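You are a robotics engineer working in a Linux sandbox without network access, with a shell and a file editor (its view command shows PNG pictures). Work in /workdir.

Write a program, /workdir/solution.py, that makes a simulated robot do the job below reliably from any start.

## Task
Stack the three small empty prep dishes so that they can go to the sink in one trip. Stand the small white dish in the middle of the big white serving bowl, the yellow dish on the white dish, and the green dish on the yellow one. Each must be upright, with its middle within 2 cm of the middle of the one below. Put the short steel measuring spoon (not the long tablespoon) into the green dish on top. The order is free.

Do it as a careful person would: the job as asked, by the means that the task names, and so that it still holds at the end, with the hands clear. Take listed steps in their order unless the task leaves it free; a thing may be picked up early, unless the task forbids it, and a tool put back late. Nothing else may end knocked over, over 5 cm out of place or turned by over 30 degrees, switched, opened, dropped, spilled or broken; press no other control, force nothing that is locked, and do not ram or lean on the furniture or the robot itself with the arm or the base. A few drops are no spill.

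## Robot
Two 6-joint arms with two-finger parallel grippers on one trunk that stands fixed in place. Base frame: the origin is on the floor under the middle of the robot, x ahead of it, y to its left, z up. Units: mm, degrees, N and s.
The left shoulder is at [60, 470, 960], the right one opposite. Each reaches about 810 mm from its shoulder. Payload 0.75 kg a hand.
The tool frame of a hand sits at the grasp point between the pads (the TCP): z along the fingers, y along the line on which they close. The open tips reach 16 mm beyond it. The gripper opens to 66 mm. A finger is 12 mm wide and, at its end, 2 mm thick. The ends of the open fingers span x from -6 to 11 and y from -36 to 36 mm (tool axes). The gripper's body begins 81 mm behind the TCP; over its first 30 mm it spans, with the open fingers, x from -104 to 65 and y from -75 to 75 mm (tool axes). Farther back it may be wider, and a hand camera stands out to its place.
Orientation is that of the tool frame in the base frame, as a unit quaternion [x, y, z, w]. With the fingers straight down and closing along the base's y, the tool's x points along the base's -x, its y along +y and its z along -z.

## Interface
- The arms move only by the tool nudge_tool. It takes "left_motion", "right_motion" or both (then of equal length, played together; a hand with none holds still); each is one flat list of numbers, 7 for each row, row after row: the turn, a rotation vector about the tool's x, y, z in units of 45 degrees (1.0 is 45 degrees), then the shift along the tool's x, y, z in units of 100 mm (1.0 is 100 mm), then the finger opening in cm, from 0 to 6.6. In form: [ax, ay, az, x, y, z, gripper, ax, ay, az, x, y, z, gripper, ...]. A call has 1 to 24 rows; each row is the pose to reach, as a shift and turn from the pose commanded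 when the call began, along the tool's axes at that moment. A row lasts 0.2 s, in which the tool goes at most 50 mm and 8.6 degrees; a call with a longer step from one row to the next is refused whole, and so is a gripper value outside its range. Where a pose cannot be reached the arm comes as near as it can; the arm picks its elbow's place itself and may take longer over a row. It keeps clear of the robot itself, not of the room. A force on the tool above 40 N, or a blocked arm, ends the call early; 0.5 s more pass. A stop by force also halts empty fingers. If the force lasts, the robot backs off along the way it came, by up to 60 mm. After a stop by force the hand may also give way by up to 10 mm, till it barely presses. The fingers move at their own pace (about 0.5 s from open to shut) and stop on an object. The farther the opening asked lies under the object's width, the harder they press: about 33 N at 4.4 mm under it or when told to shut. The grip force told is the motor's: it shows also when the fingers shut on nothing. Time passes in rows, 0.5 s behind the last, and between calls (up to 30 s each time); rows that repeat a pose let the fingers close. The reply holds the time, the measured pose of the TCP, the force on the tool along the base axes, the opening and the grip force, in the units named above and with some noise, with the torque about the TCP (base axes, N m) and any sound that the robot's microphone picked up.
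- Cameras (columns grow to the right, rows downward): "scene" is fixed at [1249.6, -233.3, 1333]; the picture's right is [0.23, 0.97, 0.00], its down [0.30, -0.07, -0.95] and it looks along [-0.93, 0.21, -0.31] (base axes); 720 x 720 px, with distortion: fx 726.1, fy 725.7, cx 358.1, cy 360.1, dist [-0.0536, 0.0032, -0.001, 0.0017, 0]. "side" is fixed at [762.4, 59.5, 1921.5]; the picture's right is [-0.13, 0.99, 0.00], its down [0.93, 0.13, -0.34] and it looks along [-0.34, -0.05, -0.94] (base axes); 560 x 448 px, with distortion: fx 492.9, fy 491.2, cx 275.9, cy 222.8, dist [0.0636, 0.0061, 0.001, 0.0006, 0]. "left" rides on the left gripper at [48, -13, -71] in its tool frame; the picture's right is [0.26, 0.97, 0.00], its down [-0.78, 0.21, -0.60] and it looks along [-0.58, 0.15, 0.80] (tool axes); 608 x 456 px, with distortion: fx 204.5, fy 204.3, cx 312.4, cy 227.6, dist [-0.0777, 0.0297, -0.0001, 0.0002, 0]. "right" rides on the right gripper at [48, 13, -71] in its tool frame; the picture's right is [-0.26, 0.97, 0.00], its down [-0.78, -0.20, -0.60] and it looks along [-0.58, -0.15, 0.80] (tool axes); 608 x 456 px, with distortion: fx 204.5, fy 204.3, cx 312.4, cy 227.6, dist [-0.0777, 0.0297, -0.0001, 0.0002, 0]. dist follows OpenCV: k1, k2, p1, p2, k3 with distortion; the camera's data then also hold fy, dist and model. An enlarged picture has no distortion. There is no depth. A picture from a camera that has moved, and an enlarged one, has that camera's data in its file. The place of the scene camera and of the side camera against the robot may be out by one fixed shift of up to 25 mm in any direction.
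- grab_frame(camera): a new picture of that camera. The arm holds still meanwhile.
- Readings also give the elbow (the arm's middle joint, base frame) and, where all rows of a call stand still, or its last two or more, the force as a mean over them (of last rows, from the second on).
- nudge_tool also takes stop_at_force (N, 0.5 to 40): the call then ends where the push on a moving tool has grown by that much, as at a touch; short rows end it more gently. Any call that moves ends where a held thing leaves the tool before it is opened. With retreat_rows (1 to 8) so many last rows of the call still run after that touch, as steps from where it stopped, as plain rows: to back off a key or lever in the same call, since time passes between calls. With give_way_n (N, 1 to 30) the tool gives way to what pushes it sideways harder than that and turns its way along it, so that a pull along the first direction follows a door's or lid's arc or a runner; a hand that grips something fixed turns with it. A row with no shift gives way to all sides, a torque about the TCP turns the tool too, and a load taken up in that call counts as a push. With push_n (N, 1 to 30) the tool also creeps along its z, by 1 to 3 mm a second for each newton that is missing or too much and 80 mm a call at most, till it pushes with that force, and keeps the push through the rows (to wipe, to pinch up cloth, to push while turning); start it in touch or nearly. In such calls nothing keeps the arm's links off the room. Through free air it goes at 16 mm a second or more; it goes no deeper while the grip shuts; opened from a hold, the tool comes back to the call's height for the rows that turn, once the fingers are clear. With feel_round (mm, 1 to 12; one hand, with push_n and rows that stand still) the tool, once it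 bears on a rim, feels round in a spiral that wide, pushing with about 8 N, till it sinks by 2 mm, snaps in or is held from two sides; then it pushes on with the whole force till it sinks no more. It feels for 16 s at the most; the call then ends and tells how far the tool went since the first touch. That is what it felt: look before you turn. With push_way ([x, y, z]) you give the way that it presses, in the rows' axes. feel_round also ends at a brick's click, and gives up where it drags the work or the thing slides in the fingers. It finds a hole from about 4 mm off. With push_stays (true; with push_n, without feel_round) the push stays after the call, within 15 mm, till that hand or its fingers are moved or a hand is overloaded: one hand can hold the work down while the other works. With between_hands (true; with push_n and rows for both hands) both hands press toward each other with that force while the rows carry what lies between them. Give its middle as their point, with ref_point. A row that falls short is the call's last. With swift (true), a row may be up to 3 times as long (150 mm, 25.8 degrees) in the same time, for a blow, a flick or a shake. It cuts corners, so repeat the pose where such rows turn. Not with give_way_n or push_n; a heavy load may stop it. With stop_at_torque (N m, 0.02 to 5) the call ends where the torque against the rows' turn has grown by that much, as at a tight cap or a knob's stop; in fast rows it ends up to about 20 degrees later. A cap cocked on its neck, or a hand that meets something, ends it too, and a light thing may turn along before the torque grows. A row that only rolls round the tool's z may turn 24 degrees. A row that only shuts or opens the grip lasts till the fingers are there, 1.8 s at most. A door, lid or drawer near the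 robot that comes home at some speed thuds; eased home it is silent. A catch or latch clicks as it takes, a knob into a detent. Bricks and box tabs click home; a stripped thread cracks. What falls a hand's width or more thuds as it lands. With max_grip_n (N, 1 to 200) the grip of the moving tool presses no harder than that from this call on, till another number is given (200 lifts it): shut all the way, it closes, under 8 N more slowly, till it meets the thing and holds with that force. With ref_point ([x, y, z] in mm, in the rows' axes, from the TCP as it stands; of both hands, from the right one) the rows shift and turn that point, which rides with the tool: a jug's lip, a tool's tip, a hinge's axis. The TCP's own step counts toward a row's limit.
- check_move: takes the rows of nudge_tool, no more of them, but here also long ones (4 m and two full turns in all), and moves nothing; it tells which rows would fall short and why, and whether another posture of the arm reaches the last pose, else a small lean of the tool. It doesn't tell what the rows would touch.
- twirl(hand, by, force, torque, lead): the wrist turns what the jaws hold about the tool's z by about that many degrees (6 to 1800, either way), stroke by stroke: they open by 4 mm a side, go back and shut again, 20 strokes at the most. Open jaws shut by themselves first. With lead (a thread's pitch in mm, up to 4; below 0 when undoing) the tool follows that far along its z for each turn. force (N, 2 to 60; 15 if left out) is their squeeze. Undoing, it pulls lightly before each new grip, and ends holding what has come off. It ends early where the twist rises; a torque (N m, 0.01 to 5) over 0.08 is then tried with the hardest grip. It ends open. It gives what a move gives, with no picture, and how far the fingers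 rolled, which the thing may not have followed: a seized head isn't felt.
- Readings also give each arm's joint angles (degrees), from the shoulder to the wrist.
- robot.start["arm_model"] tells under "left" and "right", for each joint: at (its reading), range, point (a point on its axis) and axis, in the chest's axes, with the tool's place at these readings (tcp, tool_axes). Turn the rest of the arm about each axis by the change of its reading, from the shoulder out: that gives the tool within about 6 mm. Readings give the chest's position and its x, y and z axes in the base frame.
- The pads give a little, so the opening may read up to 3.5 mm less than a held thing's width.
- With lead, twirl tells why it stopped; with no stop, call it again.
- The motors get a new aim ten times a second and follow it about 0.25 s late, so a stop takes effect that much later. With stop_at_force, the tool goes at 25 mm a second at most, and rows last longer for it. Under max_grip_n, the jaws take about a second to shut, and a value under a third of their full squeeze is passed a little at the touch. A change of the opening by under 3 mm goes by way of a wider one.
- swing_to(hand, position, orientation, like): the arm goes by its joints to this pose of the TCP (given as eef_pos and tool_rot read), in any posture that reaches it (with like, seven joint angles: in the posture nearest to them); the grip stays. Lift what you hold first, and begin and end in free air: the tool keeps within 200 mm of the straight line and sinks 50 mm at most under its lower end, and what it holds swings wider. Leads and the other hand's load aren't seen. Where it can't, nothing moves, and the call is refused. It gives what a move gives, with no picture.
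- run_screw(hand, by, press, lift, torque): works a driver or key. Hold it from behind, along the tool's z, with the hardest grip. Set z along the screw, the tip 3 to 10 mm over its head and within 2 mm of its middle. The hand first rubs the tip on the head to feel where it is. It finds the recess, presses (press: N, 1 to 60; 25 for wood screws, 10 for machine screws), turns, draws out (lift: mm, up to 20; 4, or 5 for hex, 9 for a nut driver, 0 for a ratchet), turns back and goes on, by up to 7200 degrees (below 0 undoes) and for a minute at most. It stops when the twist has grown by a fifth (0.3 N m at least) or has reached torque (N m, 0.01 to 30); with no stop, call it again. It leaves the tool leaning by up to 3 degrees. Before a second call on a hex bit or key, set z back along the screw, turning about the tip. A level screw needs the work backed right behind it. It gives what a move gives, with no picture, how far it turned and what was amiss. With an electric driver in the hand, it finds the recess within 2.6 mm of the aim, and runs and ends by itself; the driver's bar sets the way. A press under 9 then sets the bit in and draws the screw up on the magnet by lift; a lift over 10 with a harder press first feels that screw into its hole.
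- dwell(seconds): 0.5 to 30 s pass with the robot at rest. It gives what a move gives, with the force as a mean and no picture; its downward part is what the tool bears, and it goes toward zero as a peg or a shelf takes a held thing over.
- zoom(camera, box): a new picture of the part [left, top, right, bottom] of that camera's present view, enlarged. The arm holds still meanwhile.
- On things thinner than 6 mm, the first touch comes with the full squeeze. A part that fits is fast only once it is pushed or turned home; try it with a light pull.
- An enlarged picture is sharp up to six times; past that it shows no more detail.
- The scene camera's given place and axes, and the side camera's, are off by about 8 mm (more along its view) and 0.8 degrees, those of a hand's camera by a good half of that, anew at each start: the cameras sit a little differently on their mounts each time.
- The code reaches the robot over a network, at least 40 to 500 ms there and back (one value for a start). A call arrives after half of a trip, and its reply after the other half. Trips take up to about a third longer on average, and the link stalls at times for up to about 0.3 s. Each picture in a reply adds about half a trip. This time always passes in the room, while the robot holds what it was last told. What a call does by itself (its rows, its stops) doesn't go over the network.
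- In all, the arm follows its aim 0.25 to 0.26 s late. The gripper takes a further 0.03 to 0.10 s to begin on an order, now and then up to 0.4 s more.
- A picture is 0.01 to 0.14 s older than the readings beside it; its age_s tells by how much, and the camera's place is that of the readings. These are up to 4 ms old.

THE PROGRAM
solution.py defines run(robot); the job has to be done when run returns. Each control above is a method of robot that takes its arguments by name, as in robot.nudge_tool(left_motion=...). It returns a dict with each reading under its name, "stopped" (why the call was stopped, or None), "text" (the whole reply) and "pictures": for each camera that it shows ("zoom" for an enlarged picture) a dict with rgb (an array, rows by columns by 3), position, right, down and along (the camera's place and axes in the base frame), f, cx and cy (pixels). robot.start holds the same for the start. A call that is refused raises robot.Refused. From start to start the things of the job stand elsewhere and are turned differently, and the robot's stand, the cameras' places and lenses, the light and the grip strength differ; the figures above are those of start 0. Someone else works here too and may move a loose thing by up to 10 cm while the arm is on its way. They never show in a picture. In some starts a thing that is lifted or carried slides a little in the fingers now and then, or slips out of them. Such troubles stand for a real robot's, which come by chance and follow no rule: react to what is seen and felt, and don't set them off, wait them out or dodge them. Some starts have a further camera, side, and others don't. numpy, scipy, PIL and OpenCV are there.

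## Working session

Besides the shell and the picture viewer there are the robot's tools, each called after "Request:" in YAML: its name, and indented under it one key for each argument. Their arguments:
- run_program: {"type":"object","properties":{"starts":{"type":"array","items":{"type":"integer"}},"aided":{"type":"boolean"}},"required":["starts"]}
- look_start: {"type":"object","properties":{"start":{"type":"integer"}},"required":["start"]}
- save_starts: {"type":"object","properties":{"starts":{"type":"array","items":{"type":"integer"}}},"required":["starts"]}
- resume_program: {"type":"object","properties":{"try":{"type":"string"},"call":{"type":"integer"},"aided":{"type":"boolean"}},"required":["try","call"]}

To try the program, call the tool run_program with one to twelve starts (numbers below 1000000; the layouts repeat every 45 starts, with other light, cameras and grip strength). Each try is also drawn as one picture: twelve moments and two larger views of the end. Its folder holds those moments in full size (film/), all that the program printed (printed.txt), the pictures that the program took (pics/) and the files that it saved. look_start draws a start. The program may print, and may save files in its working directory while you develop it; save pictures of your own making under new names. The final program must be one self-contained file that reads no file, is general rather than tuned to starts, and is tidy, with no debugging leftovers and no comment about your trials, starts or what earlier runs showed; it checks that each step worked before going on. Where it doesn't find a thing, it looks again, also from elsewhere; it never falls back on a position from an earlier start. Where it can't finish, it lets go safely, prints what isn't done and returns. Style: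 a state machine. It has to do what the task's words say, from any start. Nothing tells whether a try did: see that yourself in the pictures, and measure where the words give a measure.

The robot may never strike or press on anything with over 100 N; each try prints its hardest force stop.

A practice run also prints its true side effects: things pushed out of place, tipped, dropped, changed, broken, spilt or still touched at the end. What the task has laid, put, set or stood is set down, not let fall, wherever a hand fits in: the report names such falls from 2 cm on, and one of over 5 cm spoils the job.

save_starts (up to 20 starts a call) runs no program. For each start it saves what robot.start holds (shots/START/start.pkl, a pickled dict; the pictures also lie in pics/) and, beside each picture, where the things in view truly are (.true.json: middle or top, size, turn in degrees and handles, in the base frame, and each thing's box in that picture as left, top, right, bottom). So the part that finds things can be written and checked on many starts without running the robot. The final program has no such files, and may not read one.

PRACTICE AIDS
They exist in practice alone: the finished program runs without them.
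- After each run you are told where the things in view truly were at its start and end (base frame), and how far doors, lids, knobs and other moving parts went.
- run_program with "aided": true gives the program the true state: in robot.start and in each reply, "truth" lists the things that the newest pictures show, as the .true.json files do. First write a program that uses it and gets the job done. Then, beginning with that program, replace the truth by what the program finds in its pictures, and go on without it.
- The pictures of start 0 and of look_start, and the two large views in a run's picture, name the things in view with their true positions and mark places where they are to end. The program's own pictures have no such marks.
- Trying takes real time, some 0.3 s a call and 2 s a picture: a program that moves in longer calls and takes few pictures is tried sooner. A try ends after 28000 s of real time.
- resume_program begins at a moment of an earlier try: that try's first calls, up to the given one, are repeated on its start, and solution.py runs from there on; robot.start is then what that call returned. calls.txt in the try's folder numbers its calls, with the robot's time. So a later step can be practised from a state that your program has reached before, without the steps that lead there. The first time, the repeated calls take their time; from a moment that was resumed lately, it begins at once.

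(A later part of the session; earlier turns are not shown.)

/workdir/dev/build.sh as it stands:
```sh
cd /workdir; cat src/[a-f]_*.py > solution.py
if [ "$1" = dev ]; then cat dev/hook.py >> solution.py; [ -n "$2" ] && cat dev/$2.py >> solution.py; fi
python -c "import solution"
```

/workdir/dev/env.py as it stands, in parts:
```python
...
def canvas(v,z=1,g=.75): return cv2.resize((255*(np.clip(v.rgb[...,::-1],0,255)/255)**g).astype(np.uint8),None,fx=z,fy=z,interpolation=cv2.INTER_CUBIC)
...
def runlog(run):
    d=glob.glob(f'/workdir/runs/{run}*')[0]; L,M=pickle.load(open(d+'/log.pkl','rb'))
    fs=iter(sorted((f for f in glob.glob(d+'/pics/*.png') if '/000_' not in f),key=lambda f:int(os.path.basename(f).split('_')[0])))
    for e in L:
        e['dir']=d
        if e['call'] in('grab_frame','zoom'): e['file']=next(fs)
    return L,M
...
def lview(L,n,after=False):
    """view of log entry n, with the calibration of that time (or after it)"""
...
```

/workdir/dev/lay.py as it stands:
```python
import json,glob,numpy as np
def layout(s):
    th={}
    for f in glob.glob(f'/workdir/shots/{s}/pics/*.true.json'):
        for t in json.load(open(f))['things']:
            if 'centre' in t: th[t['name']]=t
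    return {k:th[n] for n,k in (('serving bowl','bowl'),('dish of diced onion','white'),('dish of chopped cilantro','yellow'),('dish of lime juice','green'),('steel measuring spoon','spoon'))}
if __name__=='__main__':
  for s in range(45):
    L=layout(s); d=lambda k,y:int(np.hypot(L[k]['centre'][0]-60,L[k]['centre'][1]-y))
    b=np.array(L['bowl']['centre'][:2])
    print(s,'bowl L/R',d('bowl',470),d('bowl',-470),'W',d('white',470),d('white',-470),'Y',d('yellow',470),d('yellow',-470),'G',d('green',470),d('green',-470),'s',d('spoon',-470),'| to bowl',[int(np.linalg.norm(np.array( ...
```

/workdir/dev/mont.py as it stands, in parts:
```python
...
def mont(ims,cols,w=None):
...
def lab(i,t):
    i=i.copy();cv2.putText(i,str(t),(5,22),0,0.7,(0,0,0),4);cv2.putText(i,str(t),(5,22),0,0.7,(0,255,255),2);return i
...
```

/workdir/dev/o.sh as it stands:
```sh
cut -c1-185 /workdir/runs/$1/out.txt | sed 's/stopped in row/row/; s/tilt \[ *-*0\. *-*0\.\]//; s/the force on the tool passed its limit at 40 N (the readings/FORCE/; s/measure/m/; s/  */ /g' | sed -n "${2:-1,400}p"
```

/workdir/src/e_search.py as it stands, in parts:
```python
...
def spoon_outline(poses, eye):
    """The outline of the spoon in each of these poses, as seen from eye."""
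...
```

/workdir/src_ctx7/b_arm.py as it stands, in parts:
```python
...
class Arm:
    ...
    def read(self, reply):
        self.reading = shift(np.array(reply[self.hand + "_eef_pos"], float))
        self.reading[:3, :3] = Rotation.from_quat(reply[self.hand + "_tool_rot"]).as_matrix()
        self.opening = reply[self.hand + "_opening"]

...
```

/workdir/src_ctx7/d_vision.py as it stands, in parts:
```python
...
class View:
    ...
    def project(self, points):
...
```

Request:
run_program:
  starts: [173,174,175,176,177,178,179,180]

```text
start 173: the program ran to its end; ended at 340 s after 168 calls; force stops 0; side effects: none; picture: runs/019_start173/film.png
truly, at the start (base frame, mm): dish of diced onion middle [417.0, 328.0, 933.0], turned 1.0 degrees; serving bowl top [356.0, 82.0, 918.0], turned -178.0 degrees; dish of chopped cilantro middle [544.0, 226.0, 933.0], turned 91.0 degrees; dish of lime juice middle [511.0, -212.0, 933.0], turned -160.0 degrees; steel measuring spoon middle [435.0, -333.0, 919.0], turned 177.0 degrees; serving bowl middle [356.0, 82.0, 960.0], turned -178.0 degrees; potato masher middle [560.0, 447.0, 940.0], turned -90.0 degrees
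truly, at the end (base frame, mm): dish of diced onion middle [358.0, 82.0, 941.0], turned -24.0 degrees; serving bowl top [356.0, 82.0, 918.0], turned -178.0 degrees; dish of chopped cilantro middle [352.0, 88.0, 987.0], turned 57.0 degrees; dish of lime juice middle [345.0, 91.0, 1033.0], turned -5.0 degrees; steel measuring spoon middle [368.0, 106.0, 1046.0], turned -145.0 degrees; potato masher middle [560.0, 447.0, 940.0], turned -90.0 degrees
truly, parts that move: third worktop cupboard drawer slides from 0 (shut) to 340 (open) mm: 0 at the start, 0 to 0 on the way, 0 at the end
CARRY: stopped in row 8 (left hand): the held thing left the tool; the commanded pose is now the measured one
The dishes are stacked and the spoon is in the green one.

start 174: the program ran to its end; ended at 264 s after 136 calls; force stops 0; side effects: none; picture: runs/019_start174/film.png
truly, at the start (base frame, mm): dish of diced onion middle [319.0, 310.0, 933.0], turned -123.0 degrees; serving bowl top [410.0, 51.0, 918.0], turned -90.0 degrees; dish of chopped cilantro middle [626.0, 264.0, 933.0], turned -111.0 degrees; dish of lime juice middle [514.0, -183.0, 933.0], turned 173.0 degrees; steel measuring spoon middle [340.0, -266.0, 919.0], turned 34.0 degrees; serving bowl middle [410.0, 51.0, 960.0], turned -90.0 degrees
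truly, at the end (base frame, mm): dish of diced onion middle [410.0, 52.0, 941.0], turned -146.0 degrees; serving bowl top [410.0, 51.0, 918.0], turned -90.0 degrees; dish of chopped cilantro middle [404.0, 58.0, 987.0], turned -136.0 degrees; dish of lime juice middle [402.0, 64.0, 1033.0], turned 179.0 degrees; steel measuring spoon middle [430.0, 76.0, 1047.0], turned -161.0 degrees; potato masher middle [560.0, 471.0, 940.0], turned -90.0 degrees
truly, parts that move: third worktop cupboard drawer slides from 0 (shut) to 340 (open) mm: 0 at the start, 0 to 0 on the way, 0 at the end; fourth worktop cupboard drawer slides from 0 (shut) to 340 (open) mm: 0 at the start, 0 to 0 on the way, 0 at the end
The dishes are stacked and the spoon is in the green one.

start 175: the program ran to its end; ended at 358 s after 199 calls; force stops 0; side effects: none; picture: runs/019_start175/film.png
truly, at the start (base frame, mm): dish of diced onion middle [481.0, 272.0, 933.0], turned -2.0 degrees; serving bowl top [535.0, 16.0, 918.0], turned 5.0 degrees; dish of chopped cilantro middle [607.0, 228.0, 933.0], turned 149.0 degrees; dish of lime juice middle [691.0, -187.0, 933.0], turned 70.0 degrees; steel measuring spoon middle [464.0, -230.0, 919.0], turned -149.0 degrees; serving bowl middle [535.0, 16.0, 960.0], turned 5.0 degrees
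truly, at the end (base frame, mm): dish of diced onion middle [495.0, 17.0, 941.0], turned 12.0 degrees; serving bowl top [494.0, 16.0, 918.0], turned 9.0 degrees; dish of chopped cilantro middle [486.0, 15.0, 987.0], turned 121.0 degrees; dish of lime juice middle [482.0, 16.0, 1033.0], turned 111.0 degrees; steel measuring spoon middle [486.0, 41.0, 1046.0], turned -88.0 degrees
truly, parts that move: second worktop cupboard drawer slides from 0 (shut) to 340 (open) mm: 0 at the start, 0 to 0 on the way, 0 at the end; third worktop cupboard drawer slides from 0 (shut) to 340 (open) mm: 0 at the start, 0 to 0 on the way, 0 at the end
CARRY: stopped in row 9 (left hand): the held thing left the tool; the commanded pose is now the measured one
CARRY: stopped in row 12 (right hand): the held thing left the tool; the commanded pose is now the measured one
The dishes are stacked and the spoon is in the green one.

start 176: the program ran to its end; ended at 286 s after 133 calls; force stops 0; side effects: none; picture: runs/019_start176/film.png
truly, at the start (base frame, mm): dish of diced onion middle [409.0, 322.0, 933.0], turned 102.0 degrees; serving bowl top [410.0, -32.0, 918.0], turned -90.0 degrees; dish of chopped cilantro middle [602.0, 180.0, 933.0], turned 173.0 degrees; dish of lime juice middle [497.0, -254.0, 933.0], turned 46.0 degrees; steel measuring spoon middle [381.0, -245.0, 919.0], turned 85.0 degrees; serving bowl middle [410.0, -32.0, 960.0], turned -90.0 degrees
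truly, at the end (base frame, mm): dish of diced onion middle [411.0, -35.0, 941.0], turned 66.0 degrees; serving bowl top [410.0, -32.0, 918.0], turned -90.0 degrees; dish of chopped cilantro middle [407.0, -30.0, 987.0], turned 110.0 degrees; dish of lime juice middle [403.0, -24.0, 1033.0], turned 42.0 degrees; steel measuring spoon middle [431.0, -14.0, 1046.0], turned -147.0 degrees; potato masher middle [560.0, 388.0, 940.0], turned -90.0 degrees
The dishes are stacked and the spoon is in the green one.

start 177: the program ran to its end; ended at 316 s after 169 calls; force stops 0; side effects: none; picture: runs/019_start177/film.png
truly, at the start (base frame, mm): dish of diced onion middle [442.0, 239.0, 933.0], turned 100.0 degrees; serving bowl top [410.0, -42.0, 918.0], turned -90.0 degrees; dish of chopped cilantro middle [568.0, 172.0, 933.0], turned -116.0 degrees; dish of lime juice middle [652.0, -178.0, 933.0], turned 65.0 degrees; steel measuring spoon middle [472.0, -291.0, 919.0], turned 72.0 degrees; serving bowl middle [410.0, -42.0, 960.0], turned -90.0 degrees
truly, at the end (base frame, mm): dish of diced onion middle [410.0, -41.0, 941.0], turned 76.0 degrees; serving bowl top [410.0, -42.0, 918.0], turned -90.0 degrees; dish of chopped cilantro middle [406.0, -34.0, 987.0], turned -153.0 degrees; dish of lime juice middle [403.0, -27.0, 1033.0], turned 106.0 degrees; steel measuring spoon middle [432.0, -17.0, 1047.0], turned -160.0 degrees; potato masher middle [563.0, 378.0, 940.0], turned -88.0 degrees
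CARRY: stopped in row 9 (left hand): the held thing left the tool; the commanded pose is now the measured one
CARRY: stopped in row 1 (left hand): the held thing left the tool; the commanded pose is now the measured one
The dishes are stacked and the spoon is in the green one.

start 178: the program ran to its end; ended at 298 s after 136 calls; force stops 0; side effects: none; picture: runs/019_start178/film.png
truly, at the start (base frame, mm): dish of diced onion middle [453.0, 335.0, 933.0], turned -68.0 degrees; serving bowl top [434.0, 11.0, 918.0], turned 9.0 degrees; dish of chopped cilantro middle [588.0, 236.0, 933.0], turned -78.0 degrees; dish of lime juice middle [683.0, -193.0, 933.0], turned 118.0 degrees; steel measuring spoon middle [438.0, -287.0, 919.0], turned -65.0 degrees; serving bowl middle [434.0, 11.0, 960.0], turned 9.0 degrees
truly, at the end (base frame, mm): dish of diced onion middle [431.0, 10.0, 941.0], turned -104.0 degrees; serving bowl top [434.0, 11.0, 918.0], turned 9.0 degrees; dish of chopped cilantro middle [425.0, 16.0, 987.0], turned -121.0 degrees; dish of lime juice middle [420.0, 21.0, 1033.0], turned 140.0 degrees; steel measuring spoon middle [449.0, 35.0, 1047.0], turned -145.0 degrees
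truly, parts that move: second worktop cupboard drawer slides from 0 (shut) to 340 (open) mm: 0 at the start, 0 to 0 on the way, 0 at the end; third worktop cupboard drawer slides from 0 (shut) to 340 (open) mm: 0 at the start, 0 to 0 on the way, 0 at the end
The dishes are stacked and the spoon is in the green one.

start 179: the program ran to its end; ended at 302 s after 143 calls; force stops 0; side effects: none; picture: runs/019_start179/film.png
truly, at the start (base frame, mm): dish of diced onion middle [345.0, 244.0, 933.0], turned 27.0 degrees; serving bowl top [472.0, 0.0, 918.0], turned -90.0 degrees; dish of chopped cilantro middle [619.0, 219.0, 933.0], turned -81.0 degrees; dish of lime juice middle [514.0, -193.0, 933.0], turned 100.0 degrees; steel measuring spoon middle [342.0, -206.0, 919.0], turned -94.0 degrees; serving bowl middle [472.0, 0.0, 960.0], turned -90.0 degrees
truly, at the end (base frame, mm): dish of diced onion middle [475.0, 2.0, 941.0], turned 11.0 degrees; serving bowl top [472.0, 0.0, 918.0], turned -90.0 degrees; dish of chopped cilantro middle [471.0, 7.0, 987.0], turned -70.0 degrees; dish of lime juice middle [466.0, 12.0, 1033.0], turned 69.0 degrees; steel measuring spoon middle [486.0, 34.0, 1046.0], turned -135.0 degrees
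CARRY: stopped in row 1 (left hand): the held thing left the tool; the commanded pose is now the measured one
The dishes are stacked and the spoon is in the green one.

start 180: the program ran to its end; ended at 306 s after 145 calls; force stops 0; side effects: none; picture: runs/019_start180/film.png
truly, at the start (base frame, mm): dish of diced onion middle [354.0, 303.0, 933.0], turned 103.0 degrees; serving bowl top [460.0, -18.0, 918.0], turned -90.0 degrees; dish of chopped cilantro middle [704.0, 138.0, 933.0], turned -153.0 degrees; dish of lime juice middle [592.0, -230.0, 933.0], turned -88.0 degrees; steel measuring spoon middle [504.0, -345.0, 919.0], turned 178.0 degrees; serving bowl middle [460.0, -18.0, 960.0], turned -90.0 degrees
truly, at the end (base frame, mm): dish of diced onion middle [460.0, -19.0, 941.0], turned 102.0 degrees; serving bowl top [460.0, -18.0, 918.0], turned -90.0 degrees; dish of chopped cilantro middle [457.0, -15.0, 987.0], turned 138.0 degrees; dish of lime juice middle [453.0, -9.0, 1033.0], turned -94.0 degrees; steel measuring spoon middle [481.0, -1.0, 1047.0], turned -156.0 degrees
truly, parts that move: third worktop cupboard drawer slides from 0 (shut) to 340 (open) mm: 0 at the start, 0 to 0 on the way, 0 at the end; second worktop cupboard drawer slides from 0 (shut) to 340 (open) mm: 0 at the start, 0 to 0 on the way, 0 at the end; fourth worktop cupboard drawer slides from 0 (shut) to 340 (open) mm: 0 at the start, 0 to 0 on the way, 0 at the end
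The dishes are stacked and the spoon is in the green one.
```

```bash
cd /workdir && cp solution.py dev/solution_019.py
```

```text
(no output)
```

View /workdir/runs/019_start175/film.png

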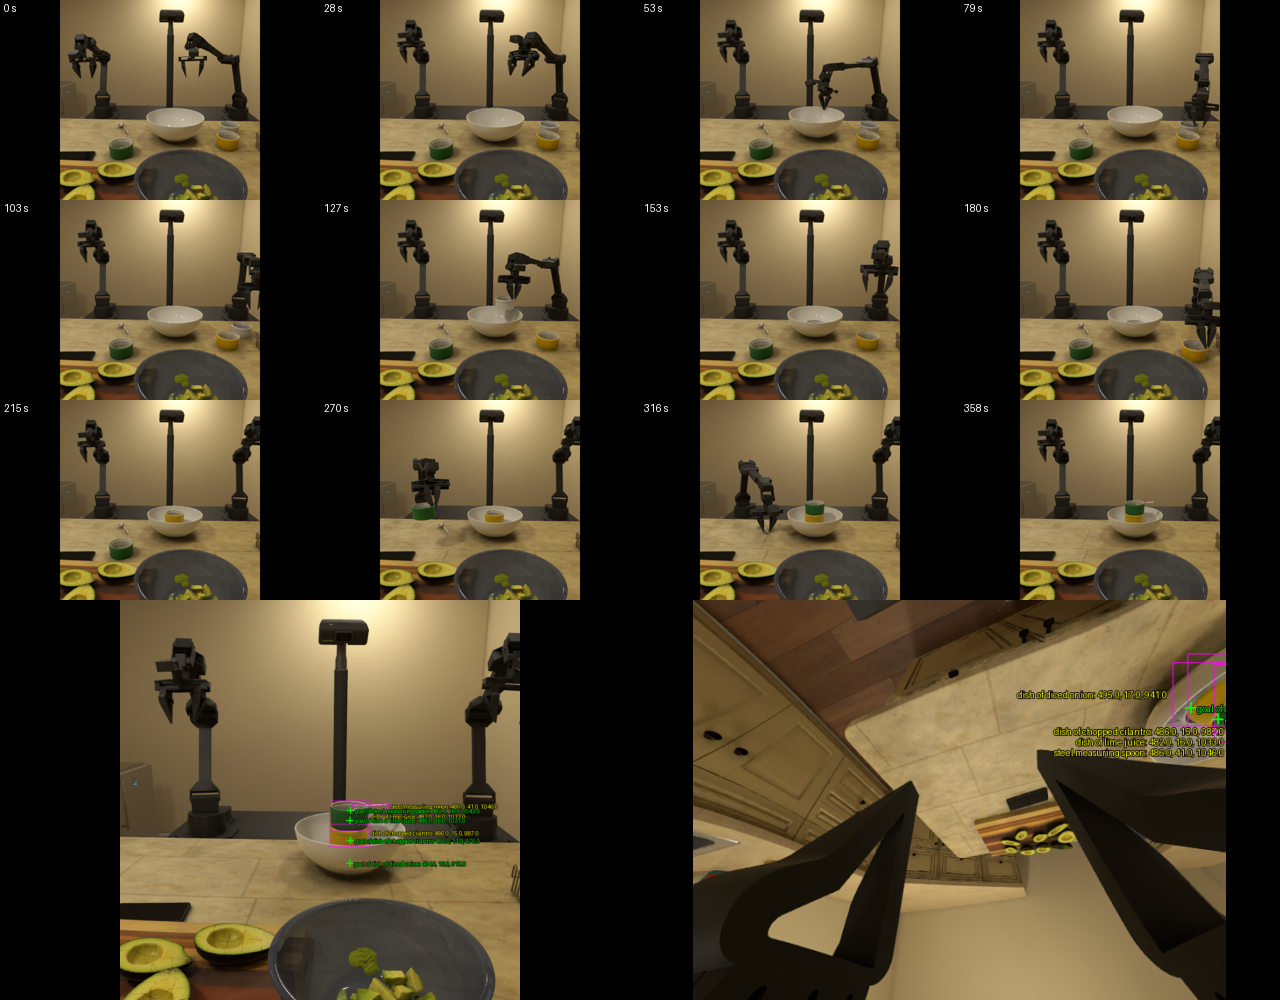

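```bash
cd /workdir && export OMP_NUM_THREADS=1 && sh dev/build.sh dev
```

```text
(no output)
```

Request:
run_program:
  starts: [181,182,183,184,185,186,187,188,189,190,191,192]
  aided: true

```text
start 181: the program ran to its end; ended at 300 s after 156 calls; force stops 0; side effects: none; picture: runs/020_start181/film.png
truly, at the start (base frame, mm): dish of diced onion middle [313.0, 249.0, 933.0], turned 34.0 degrees; serving bowl top [454.0, -13.0, 918.0], turned 71.0 degrees; dish of chopped cilantro middle [445.0, 227.0, 933.0], turned 98.0 degrees; dish of lime juice middle [501.0, -251.0, 933.0], turned -83.0 degrees; steel measuring spoon middle [324.0, -299.0, 919.0], turned 180.0 degrees; serving bowl middle [454.0, -13.0, 960.0], turned 71.0 degrees; potato masher middle [560.0, 360.0, 940.0], turned -90.0 degrees
truly, at the end (base frame, mm): dish of diced onion middle [451.0, -14.0, 941.0], turned 11.0 degrees; serving bowl top [454.0, -13.0, 918.0], turned 71.0 degrees; dish of chopped cilantro middle [446.0, -8.0, 987.0], turned 95.0 degrees; dish of lime juice middle [442.0, -3.0, 1033.0], turned -70.0 degrees; steel measuring spoon middle [469.0, 8.0, 1046.0], turned -149.0 degrees; potato masher middle [560.0, 360.0, 940.0], turned -90.0 degrees
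truly, parts that move: second worktop cupboard drawer slides from 0 (shut) to 340 (open) mm: 0 at the start, 0 to 0 on the way, 0 at the end; third worktop cupboard drawer slides from 0 (shut) to 340 (open) mm: 0 at the start, 0 to 0 on the way, 0 at the end
CARRY: stopped in row 9 (left hand): the held thing left the tool; the commanded pose is now the measured one
The dishes are stacked and the spoon is in the green one.

start 182: the program ran to its end; ended at 262 s after 137 calls; force stops 0; side effects: none; picture: runs/020_start182/film.png
truly, at the start (base frame, mm): dish of diced onion middle [512.0, 350.0, 933.0], turned -8.0 degrees; serving bowl top [440.0, 55.0, 918.0], turned 71.0 degrees; dish of chopped cilantro middle [657.0, 258.0, 933.0], turned 179.0 degrees; dish of lime juice middle [664.0, -134.0, 933.0], turned 95.0 degrees; steel measuring spoon middle [520.0, -253.0, 919.0], turned 170.0 degrees; serving bowl middle [440.0, 55.0, 960.0], turned 71.0 degrees
truly, at the end (base frame, mm): dish of diced onion middle [441.0, 54.0, 941.0], turned -59.0 degrees; serving bowl top [440.0, 55.0, 918.0], turned 71.0 degrees; dish of chopped cilantro middle [435.0, 59.0, 987.0], turned 153.0 degrees; dish of lime juice middle [429.0, 62.0, 1033.0], turned 131.0 degrees; steel measuring spoon middle [454.0, 76.0, 1046.0], turned -143.0 degrees
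The dishes are stacked and the spoon is in the green one.

start 183: the program ran to its end; ended at 279 s after 133 calls; force stops 0; side effects: juice dish tipped; juice dish was dropped, not set down; picture: runs/020_start183/film.png
truly, at the start (base frame, mm): dish of diced onion middle [363.0, 265.0, 933.0], turned 37.0 degrees; serving bowl top [408.0, 45.0, 918.0], turned -2.0 degrees; dish of chopped cilantro middle [573.0, 262.0, 933.0], turned 33.0 degrees; dish of lime juice middle [634.0, -167.0, 933.0], turned -174.0 degrees; steel measuring spoon middle [434.0, -254.0, 919.0], turned 153.0 degrees; serving bowl middle [408.0, 45.0, 960.0], turned -2.0 degrees
truly, at the end (base frame, mm): dish of diced onion middle [407.0, 44.0, 941.0], turned 39.0 degrees; serving bowl top [408.0, 45.0, 918.0], turned -2.0 degrees; dish of chopped cilantro middle [402.0, 49.0, 987.0], turned -15.0 degrees; dish of lime juice middle [439.0, -114.0, 956.0], turned -149.0 degrees; steel measuring spoon middle [434.0, -254.0, 919.0], turned 153.0 degrees
truly, parts that move: second worktop cupboard drawer slides from 0 (shut) to 340 (open) mm: 0 at the start, 0 to 0 on the way, 0 at the end; third worktop cupboard drawer slides from 0 (shut) to 340 (open) mm: 0 at the start, 0 to 0 on the way, 0 at the end
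CARRY: stopped in row 14 (right hand): the held thing left the tool; the commanded pose is now the measured one
The green is not to be seen.
Not in place: green, spoon

start 184: the program ran to its end; ended at 249 s after 132 calls; force stops 0; side effects: none; picture: runs/020_start184/film.png
truly, at the start (base frame, mm): dish of diced onion middle [386.0, 323.0, 933.0], turned -9.0 degrees; serving bowl top [410.0, 54.0, 918.0], turned -90.0 degrees; dish of chopped cilantro middle [650.0, 265.0, 933.0], turned -135.0 degrees; dish of lime juice middle [487.0, -160.0, 933.0], turned -78.0 degrees; steel measuring spoon middle [314.0, -230.0, 919.0], turned 158.0 degrees; serving bowl middle [410.0, 54.0, 960.0], turned -90.0 degrees; potato masher middle [560.0, 474.0, 940.0], turned -90.0 degrees
truly, at the end (base frame, mm): dish of diced onion middle [409.0, 52.0, 941.0], turned -42.0 degrees; serving bowl top [410.0, 54.0, 918.0], turned -90.0 degrees; dish of chopped cilantro middle [404.0, 58.0, 987.0], turned -146.0 degrees; dish of lime juice middle [396.0, 63.0, 1033.0], turned -39.0 degrees; steel measuring spoon middle [420.0, 94.0, 1048.0], turned -128.0 degrees; potato masher middle [560.0, 474.0, 940.0], turned -90.0 degrees
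truly, parts that move: fourth worktop cupboard drawer slides from 0 (shut) to 340 (open) mm: 0 at the start, 0 to 0 on the way, 0 at the end
The dishes are stacked and the spoon is in the green one.

start 185: the program ran to its end; ended at 336 s after 142 calls; force stops 0; side effects: none; picture: runs/020_start185/film.png
truly, at the start (base frame, mm): dish of diced onion middle [311.0, 253.0, 933.0], turned 61.0 degrees; serving bowl top [369.0, -66.0, 918.0], turned -87.0 degrees; dish of chopped cilantro middle [611.0, 80.0, 933.0], turned 68.0 degrees; dish of lime juice middle [608.0, -120.0, 933.0], turned 59.0 degrees; steel measuring spoon middle [404.0, -283.0, 919.0], turned 86.0 degrees; serving bowl middle [369.0, -66.0, 960.0], turned -87.0 degrees
truly, at the end (base frame, mm): dish of diced onion middle [368.0, -66.0, 941.0], turned 20.0 degrees; serving bowl top [369.0, -66.0, 918.0], turned -87.0 degrees; dish of chopped cilantro middle [364.0, -60.0, 987.0], turned 25.0 degrees; dish of lime juice middle [360.0, -55.0, 1033.0], turned 83.0 degrees; steel measuring spoon middle [386.0, -39.0, 1046.0], turned -153.0 degrees; potato masher middle [560.0, 396.0, 940.0], turned -90.0 degrees
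truly, parts that move: second worktop cupboard drawer slides from 0 (shut) to 340 (open) mm: 0 at the start, 0 to 0 on the way, 0 at the end; third worktop cupboard drawer slides from 0 (shut) to 340 (open) mm: 0 at the start, 0 to 0 on the way, 0 at the end
The dishes are stacked and the spoon is in the green one.

start 186: the program ran to its end; ended at 341 s after 155 calls; force stops 0; side effects: none; picture: runs/020_start186/film.png
truly, at the start (base frame, mm): dish of diced onion middle [404.0, 300.0, 933.0], turned 138.0 degrees; serving bowl top [506.0, -72.0, 918.0], turned -108.0 degrees; dish of chopped cilantro middle [532.0, 163.0, 933.0], turned 166.0 degrees; dish of lime juice middle [562.0, -303.0, 933.0], turned -60.0 degrees; steel measuring spoon middle [426.0, -301.0, 919.0], turned 33.0 degrees; serving bowl middle [506.0, -72.0, 960.0], turned -108.0 degrees
truly, at the end (base frame, mm): dish of diced onion middle [474.0, -35.0, 941.0], turned 127.0 degrees; serving bowl top [483.0, -43.0, 918.0], turned -115.0 degrees; dish of chopped cilantro middle [470.0, -30.0, 987.0], turned 172.0 degrees; dish of lime juice middle [465.0, -23.0, 1033.0], turned -43.0 degrees; steel measuring spoon middle [494.0, -12.0, 1047.0], turned -152.0 degrees
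The dishes are stacked and the spoon is in the green one.

start 187: the program ran to its end; ended at 476 s after 215 calls; force stops 0; side effects: none; picture: runs/020_start187/film.png
truly, at the start (base frame, mm): dish of diced onion middle [585.0, 335.0, 933.0], turned -61.0 degrees; serving bowl top [591.0, -24.0, 918.0], turned 177.0 degrees; dish of chopped cilantro middle [619.0, 195.0, 933.0], turned -68.0 degrees; dish of lime juice middle [724.0, -255.0, 933.0], turned -109.0 degrees; steel measuring spoon middle [600.0, -349.0, 919.0], turned -100.0 degrees; kitchen scale tare button middle [464.0, 875.0, 929.0], slid to -0.0 (shut 0.0, open 2.0); serving bowl middle [591.0, -24.0, 960.0], turned 177.0 degrees
truly, at the end (base frame, mm): dish of diced onion middle [554.0, -10.0, 941.0], turned -81.0 degrees; serving bowl top [554.0, -9.0, 918.0], turned 175.0 degrees; dish of chopped cilantro middle [548.0, -4.0, 987.0], turned -72.0 degrees; dish of lime juice middle [548.0, -4.0, 1033.0], turned -74.0 degrees; steel measuring spoon middle [597.0, -11.0, 1032.0], turned -163.0 degrees
truly, parts that move: kitchen scale tare button slides from 0 (shut) to 2 (open) mm: -0 at the start, -0 to -0 on the way, -0 at the end; second worktop cupboard drawer slides from 0 (shut) to 340 (open) mm: 0 at the start, 0 to 0 on the way, 0 at the end; third worktop cupboard drawer slides from 0 (shut) to 340 (open) mm: 0 at the start, 0 to 0 on the way, 0 at the end; fourth worktop cupboard drawer slides from 0 (shut) to 340 (open) mm: 0 at the start, 0 to 0 on the way, 0 at the end
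The green is not to be seen.
Not in place: green, spoon

start 188: the program ran to its end; ended at 272 s after 134 calls; force stops 0; side effects: none; picture: runs/020_start188/film.png
truly, at the start (base frame, mm): dish of diced onion middle [370.0, 272.0, 933.0], turned 159.0 degrees; serving bowl top [400.0, -17.0, 918.0], turned 172.0 degrees; dish of chopped cilantro middle [613.0, 189.0, 933.0], turned 169.0 degrees; dish of lime juice middle [629.0, -266.0, 933.0], turned -1.0 degrees; steel measuring spoon middle [317.0, -309.0, 919.0], turned -126.0 degrees; serving bowl middle [400.0, -17.0, 960.0], turned 172.0 degrees
truly, at the end (base frame, mm): dish of diced onion middle [397.0, -21.0, 941.0], turned 143.0 degrees; serving bowl top [400.0, -17.0, 918.0], turned 172.0 degrees; dish of chopped cilantro middle [392.0, -14.0, 987.0], turned 145.0 degrees; dish of lime juice middle [389.0, -7.0, 1033.0], turned 52.0 degrees; steel measuring spoon middle [419.0, 4.0, 1047.0], turned -159.0 degrees; potato masher middle [560.0, 409.0, 940.0], turned -90.0 degrees
truly, parts that move: third worktop cupboard drawer slides from 0 (shut) to 340 (open) mm: 0 at the start, 0 to 0 on the way, 0 at the end
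The dishes are stacked and the spoon is in the green one.

start 189: the program ran to its end; ended at 272 s after 135 calls; force stops 0; side effects: none; picture: runs/020_start189/film.png
truly, at the start (base frame, mm): dish of diced onion middle [456.0, 314.0, 933.0], turned 18.0 degrees; serving bowl top [519.0, -1.0, 918.0], turned 177.0 degrees; dish of chopped cilantro middle [597.0, 218.0, 933.0], turned -115.0 degrees; dish of lime juice middle [658.0, -295.0, 933.0], turned 15.0 degrees; steel measuring spoon middle [448.0, -309.0, 919.0], turned -82.0 degrees; serving bowl middle [519.0, -1.0, 960.0], turned 177.0 degrees
truly, at the end (base frame, mm): dish of diced onion middle [516.0, -3.0, 941.0], turned 13.0 degrees; serving bowl top [519.0, -1.0, 918.0], turned 177.0 degrees; dish of chopped cilantro middle [511.0, 4.0, 987.0], turned -60.0 degrees; dish of lime juice middle [507.0, 11.0, 1033.0], turned 38.0 degrees; steel measuring spoon middle [541.0, 25.0, 1047.0], turned -151.0 degrees
truly, parts that move: second worktop cupboard drawer slides from 0 (shut) to 340 (open) mm: 0 at the start, 0 to 0 on the way, 0 at the end; third worktop cupboard drawer slides from 0 (shut) to 340 (open) mm: 0 at the start, 0 to 0 on the way, 0 at the end
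The dishes are stacked and the spoon is in the green one.

start 190: the program ran to its end; ended at 538 s after 232 calls; force stops 4, the hardest at 40 N; side effects: none; picture: runs/020_start190/film.png
truly, at the start (base frame, mm): dish of diced onion middle [449.0, 272.0, 933.0], turned 51.0 degrees; serving bowl top [535.0, -50.0, 918.0], turned -90.0 degrees; dish of chopped cilantro middle [732.0, 145.0, 933.0], turned -81.0 degrees; dish of lime juice middle [693.0, -267.0, 933.0], turned 168.0 degrees; steel measuring spoon middle [432.0, -283.0, 919.0], turned 106.0 degrees; serving bowl middle [535.0, -50.0, 960.0], turned -90.0 degrees
truly, at the end (base frame, mm): dish of diced onion middle [494.0, -38.0, 941.0], turned 29.0 degrees; serving bowl top [495.0, -46.0, 918.0], turned -99.0 degrees; dish of chopped cilantro middle [487.0, -28.0, 987.0], turned -91.0 degrees; dish of lime juice middle [485.0, -25.0, 1033.0], turned 142.0 degrees; steel measuring spoon middle [515.0, -22.0, 1047.0], turned -176.0 degrees
truly, parts that move: second worktop cupboard drawer slides from 0 (shut) to 340 (open) mm: 0 at the start, 0 to 0 on the way, 0 at the end
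CARRY: stopped in row 9 (left hand): the held thing left the tool; the commanded pose is now the measured one
SET_DOWN: stopped in row 4 (left hand): the force on the tool passed its limit at 40 N (the readings are from after the stop); the commanded pose is now the measured one
CARRY: stopped in row 10 (left hand): the force on the tool passed its limit at 40 N (the readings are from after the stop); the commanded pose is now the measured one
CARRY: stopped in row 5 (left hand): the force on the tool passed its limit at 40 N (the readings are from after the stop); the commanded pose is now the measured one
CARRY: stopped in row 12 (left hand): the force on the tool passed its limit at 40 N (the readings are from after the stop); the commanded pose is now the measured one
CARRY: stopped in row 9 (right hand): the held thing left the tool; the commanded pose is now the measured one
CARRY: stopped in row 9 (right hand): the held thing left the tool; the commanded pose is now the measured one
The dishes are stacked and the spoon is in the green one.

start 191: the program ran to its end; ended at 393 s after 171 calls; force stops 0; side effects: none; picture: runs/020_start191/film.png
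truly, at the start (base frame, mm): dish of diced onion middle [428.0, 473.0, 933.0], turned 18.0 degrees; serving bowl top [383.0, 158.0, 918.0], turned -75.0 degrees; dish of chopped cilantro middle [629.0, 251.0, 933.0], turned -180.0 degrees; dish of lime juice middle [597.0, -7.0, 933.0], turned -85.0 degrees; steel measuring spoon middle [415.0, -144.0, 919.0], turned -102.0 degrees; serving bowl middle [383.0, 158.0, 960.0], turned -75.0 degrees; potato masher middle [560.0, 558.0, 940.0], turned -90.0 degrees
truly, at the end (base frame, mm): dish of diced onion middle [357.0, 125.0, 941.0], turned -52.0 degrees; serving bowl top [355.0, 127.0, 918.0], turned -69.0 degrees; dish of chopped cilantro middle [351.0, 131.0, 987.0], turned 171.0 degrees; dish of lime juice middle [344.0, 136.0, 1033.0], turned -59.0 degrees; steel measuring spoon middle [372.0, 152.0, 1047.0], turned -170.0 degrees; serving bowl middle [355.0, 127.0, 960.0], turned -69.0 degrees; potato masher middle [560.0, 558.0, 940.0], turned -90.0 degrees
truly, parts that move: third worktop cupboard drawer slides from 0 (shut) to 340 (open) mm: 0 at the start, 0 to 0 on the way, 0 at the end
The dishes are stacked and the spoon is in the green one.

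start 192: the program ran to its end; ended at 423 s after 185 calls; force stops 2, the hardest at 40 N; side effects: none; picture: runs/020_start192/film.png
truly, at the start (base frame, mm): dish of diced onion middle [505.0, 353.0, 933.0], turned -13.0 degrees; serving bowl top [417.0, 117.0, 918.0], turned -93.0 degrees; dish of chopped cilantro middle [706.0, 319.0, 933.0], turned -167.0 degrees; dish of lime juice middle [646.0, -104.0, 933.0], turned 7.0 degrees; steel measuring spoon middle [460.0, -235.0, 919.0], turned -115.0 degrees; serving bowl middle [417.0, 117.0, 960.0], turned -93.0 degrees
truly, at the end (base frame, mm): dish of diced onion middle [413.0, 116.0, 941.0], turned -37.0 degrees; serving bowl top [417.0, 117.0, 918.0], turned -93.0 degrees; dish of chopped cilantro middle [404.0, 122.0, 987.0], turned 154.0 degrees; dish of lime juice middle [398.0, 124.0, 1033.0], turned -15.0 degrees; steel measuring spoon middle [422.0, 154.0, 1048.0], turned -126.0 degrees
truly, parts that move: second worktop cupboard drawer slides from 0 (shut) to 340 (open) mm: 0 at the start, 0 to 0 on the way, 0 at the end; third worktop cupboard drawer slides from 0 (shut) to 340 (open) mm: 0 at the start, 0 to 0 on the way, 0 at the end
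SET_DOWN: stopped in row 4 (right hand): the force on the tool passed its limit at 40 N (the readings are from after the stop); the commanded pose is now the measured one
CARRY: stopped in row 5 (right hand): the force on the tool passed its limit at 40 N (the readings are from after the stop); the commanded pose is now the measured one
The dishes are stacked and the spoon is in the green one.
```

```bash
cd /workdir && sh dev/o.sh 020_start187 | tail -62 | head -48; echo; sh dev/o.sh 020_start183 | tail -24 | head -14
```

```text
116 support yellow True change [-0.4 -0.1 0.1] rel [-0.4 0.2 1. ]
122 t261 SET_DOWN green right -> INSPECT open 30.5 [546.0, -1.0, 1033.0] tilt 0
124 refind bowl q0.96 s0.82 err [-1.3 6.5 0.3] [-5.2 1.9 2.9]
124 m green q0.61 s0.55 err [-3.5 4.7 -0.7] [-5.2 1.9 2.9]
124 t265 INSPECT spoon right -> LOCATE open 66.0 [600.0, -349.0, 919.0] tilt 0
127 find spoon q0.76 s0.76 err [-2.2 0.3 0. ] tilt (-98, 0, -100.0, 0) [-5.2 1.9 2.9]
127 t271 LOCATE spoon right -> PLAN open 66.0 [600.0, -349.0, 919.0] tilt 0
127 t271 PLAN spoon right -> APPROACH open 66.0 [600.0, -349.0, 919.0] tilt 0 tilt 10 tip [-27.7 -0. 0.9] stop None
130 m spoon q0.60 s0.60 err [-0.7 -0.2 0. ] tilt (-98, 0, -100.0, 0) [-5.2 1.9 2.9]
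132 m spoon MISS 
132 t285 APPROACH spoon right -> LOCATE open 30.0 [650.0, -323.0, 919.0] tilt 0
136 find spoon q0.72 s0.72 err [-3.8 3.3 0. ] tilt (-95, 0, -98.0, 0) [-5.2 1.9 2.9]
136 t293 LOCATE spoon right -> PLAN open 66.0 [650.0, -323.0, 919.0] tilt 0
136 t293 PLAN spoon right -> APPROACH open 66.0 [650.0, -323.0, 919.0] tilt 0 tilt 19 tip [-27.7 1.1 0.8] stop None
139 m spoon q0.60 s0.60 err [0.2 1.3 0. ] tilt (-96, 0, -98.0, 0) [-5.2 1.9 2.9]
141 m spoon q0.67 s0.67 err [1.9 1.8 0. ] tilt (-96, 0, -98.0, 0) [-5.2 1.9 2.9]
144 t314 APPROACH spoon right -> GRASP open 29.8 [650.0, -323.0, 919.0] tilt 0
149 held True open 0.8 tip [-38.1 7.6 7.6] tilt 101 err [-11.2 -1.4 17.3] [ 50. -27.9] 73
149 t320 GRASP spoon right -> CARRY open 0.8 [620.0, -325.0, 983.0] tilt 73
153 held True open 0.8 tip [-38.1 7.6 7.6] tilt 101 err [-33.2 2.2 4.7] [ 41.7 -38.5] 68
153 refind bowl q0.59 s0.43 err [-14.4 17.1 -0.1] [-4.3 2.3 2.3]
153 t332 CARRY spoon right -> SET_DOWN open 0.8 [402.0, -160.0, 1156.0] tilt 68
155 held True open 0.8 tip [-38.1 7.6 7.6] tilt 101 err [-33. 0.9 8.8] [ 42. -38.3] 69
155 support green True change [ 8.8 -5.4 2.1] rel [24.3 8.1 -6.8]
157 held True open 0.8 tip [-38.1 7.6 7.6] tilt 101 err [-33.5 -0. 9. ] [ 41.9 -38.5] 70
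157 support green True change [0. 0. 0.] rel [24.8 9. -7. ]
163 t353 SET_DOWN spoon right -> INSPECT open 21.8 [597.0, -11.0, 1032.0] tilt 20
165 refind bowl q0.95 s0.81 err [-0.2 6.7 0.3] [-5.8 1.9 2.7]
165 m green MISS 
167 refind bowl q0.83 s0.71 err [ 3. 4.3 -2. ] [-2.9 2.6 2.6]
167 m green MISS 
170 refind bowl q0.91 s0.76 err [-5. 15.8 2. ] [-5.4 2. 3. ]
170 m green MISS 
170 t371 INSPECT spoon right -> INSPECT open 66.0 [597.0, -11.0, 1032.0] tilt 20
172 refind bowl q0.95 s0.81 err [-1. 7. 0.] [-5.5 2. 2.8]
172 m green MISS 
174 refind bowl q0.84 s0.71 err [ 2.3 4.1 -2.1] [-2.8 2.7 2.6]
174 m green MISS 
177 refind bowl q0.90 s0.76 err [-5.5 15.9 2. ] [-5.3 2. 3. ]
177 m green MISS 
177 t389 INSPECT spoon right -> INSPECT open 66.0 [597.0, -11.0, 1032.0] tilt 20
179 refind bowl q0.95 s0.81 err [-1. 7. 0.] [-5.4 2. 2.9]
179 m yellow q0.52 s0.47 err [-1.3 5. -1.6] [-5.4 2. 2.9]
179 t394 INSPECT green right -> LOCATE open 66.0 [548.0, -4.0, 1033.0] tilt 29
181 find green MISS 
182 find green MISS 
185 find green MISS 
186 find green MISS 

93 refind bowl q0.96 s0.80 err [ 0.5 -5.7 1.1] [-1.3 -0.5 -1.6]
93 m yellow q0.61 s0.55 err [ 0.7 -5.9 -1.7] [-1.3 -0.5 -1.6]
93 t180 INSPECT green right -> LOCATE open 65.9 [439.0, -114.0, 956.0] tilt 61
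95 refind green MISS 
97 refind green MISS 
97 t190 LOCATE green right -> LOCATE open 65.9 [439.0, -114.0, 956.0] tilt 61
99 find green MISS 
100 find green MISS 
103 find green MISS 
104 find green MISS 
107 find green MISS 
108 find green MISS 
111 find green MISS 
112 find green MISS 
```

View /workdir/runs/020_start187/film.png

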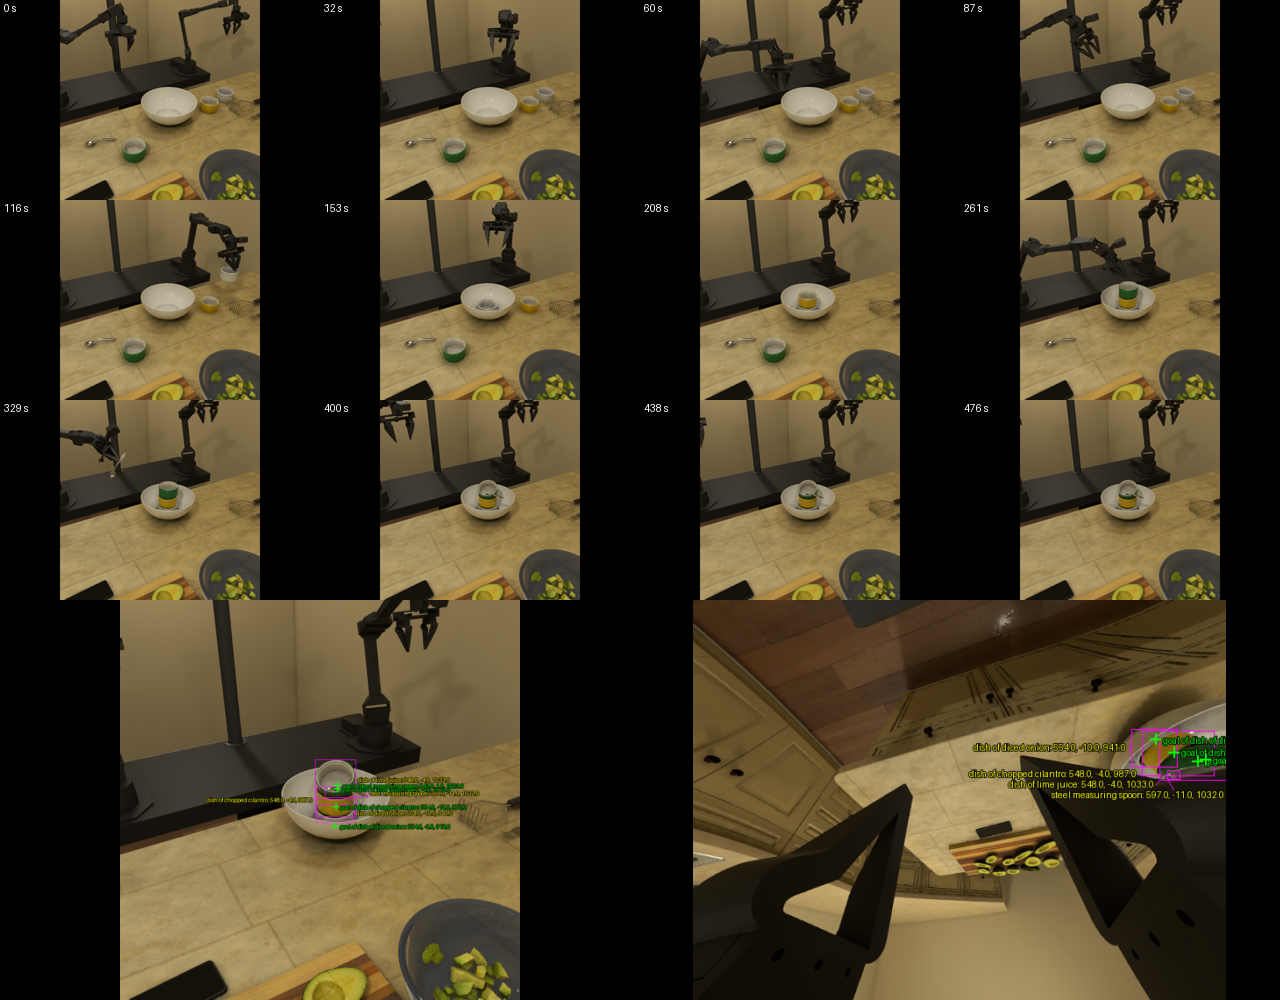

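```bash
cd /workdir && export OMP_NUM_THREADS=1 && cat dev/sedge.py | head -20; cat > dev/vheld.py <<'EOF'
exec(open('/workdir/dev/env.py').read())
L,M=runlog(sys.argv[1]); ims=[]
for n in map(int,sys.argv[2:]):
    e=L[n-1]; v=lview(L,n); im=canvas(v,1.5)
    nx=L[min(n,len(L)-1)]
    if nx['holding'] and nx['name']=='spoon':
        P=v.tool@np.linalg.inv(nx['grip'])
        for u in v.project(spoon_outline(P[None],v.eye)[0]): cv2.circle(im,tuple(np.round((u+.5)*1.5-.5).astype(int)),1,(255,0,0),-1)
    ims.append(lab(im[100:684,150:800],'%d %s'%(n,e['state']))); print(n,e['T'].get('spoon'))
cv2.imwrite('/tmp/g.png',mont(ims,3,1800))
EOF
grep -n -E "grab|zoom" runs/020_start187/calls.txt | sed -n '/^14[0-9]/,/^16[0-9]/p' | head -12; python dev/vheld.py 020_start187 141 148 149 153 155 157 | cut -c1-200
```

```text
exec(open('/workdir/dev/env.py').read())
import collections
def load(kinds):
    out=[]
    for t,d,g,k,tr in pickle.load(open('/tmp/spoonset.pkl','rb')):
        if k in kinds:
            v=View.__new__(View); v.__dict__=d; out.append((t,v,g,k,tr))
    return out
def crop(im,v,P,z=1,size=400):
    l,tp,r,b=v.frame(apply(P,np.vstack([HALO_POINTS,SPOON_POINTS])))
    c=np.array([(l+r)//2,(tp+b)//2])*z; h=(max(r-l,b-tp)//2+8)*z; B=400*z
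    return cv2.resize(cv2.copyMakeBorder(im,B,B,B,B,0)[c[1]+B-h:c[1]+B+h,c[0]+B-h:c[0]+B+h],(size,size),interpolation=cv2.INTER_AREA)
def drawspoon(v,P,z=3,size=400,col=(255,0,0),P2=None):
    im=canvas(v,z)
    for Q,c in((P2,(0,0,255)),(P,col)):
        if Q is not None:
            for u in v.project(spoon_outline(Q[None],v.eye)[0]): cv2.circle(im,tuple(np.round((u+.5)*z-.5).astype(int)),2,c,-1)
    return crop(im,v,P,z,size)
def allviews(pat='01[5-7]*',states=('SURVEY','LOCATE','INSPECT'),calls=('grab_frame',),name=None):
    for d in sorted(glob.glob('/workdir/runs/'+pat)):
141:141 306.9 s grab_frame
148:148 319.7 s grab_frame
149:149 320.4 s grab_frame
153:153 331.6 s grab_frame
155:155 338.3 s grab_frame
157:157 342.3 s grab_frame
165:165 358.4 s grab_frame
141 {'name': 'steel measuring spoon', 'centre': [650.0, -323.0, 919.0], 'size': [125.0, 30.0, 19.0], 'yaw': -98.0, 'tilt': 0, 'foot_top_z': [910.0, 929.0]}
148 {'name': 'steel measuring spoon', 'centre': [619.0, -325.0, 983.0], 'size': [125.0, 30.0, 19.0], 'yaw': -113.0, 'tilt': 73, 'foot_top_z': [966.0, 1001.0]}
149 {'name': 'steel measuring spoon', 'centre': [620.0, -325.0, 983.0], 'size': [125.0, 30.0, 19.0], 'yaw': -112.0, 'tilt': 73, 'foot_top_z': [964.0, 1002.0]}
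153 {'name': 'steel measuring spoon', 'centre': [402.0, -160.0, 1156.0], 'size': [125.0, 30.0, 19.0], 'yaw': -82.0, 'tilt': 68, 'foot_top_z': [1093.0, 1219.0]}
155 {'name': 'steel measuring spoon', 'centre': [551.0, 13.0, 1125.0], 'size': [125.0, 30.0, 19.0], 'yaw': -85.0, 'tilt': 69, 'foot_top_z': [1061.0, 1188.0]}
157 {'name': 'steel measuring spoon', 'centre': [579.0, 29.0, 1118.0], 'size': [125.0, 30.0, 19.0], 'yaw': -80.0, 'tilt': 70, 'foot_top_z': [1055.0, 1182.0]}
```

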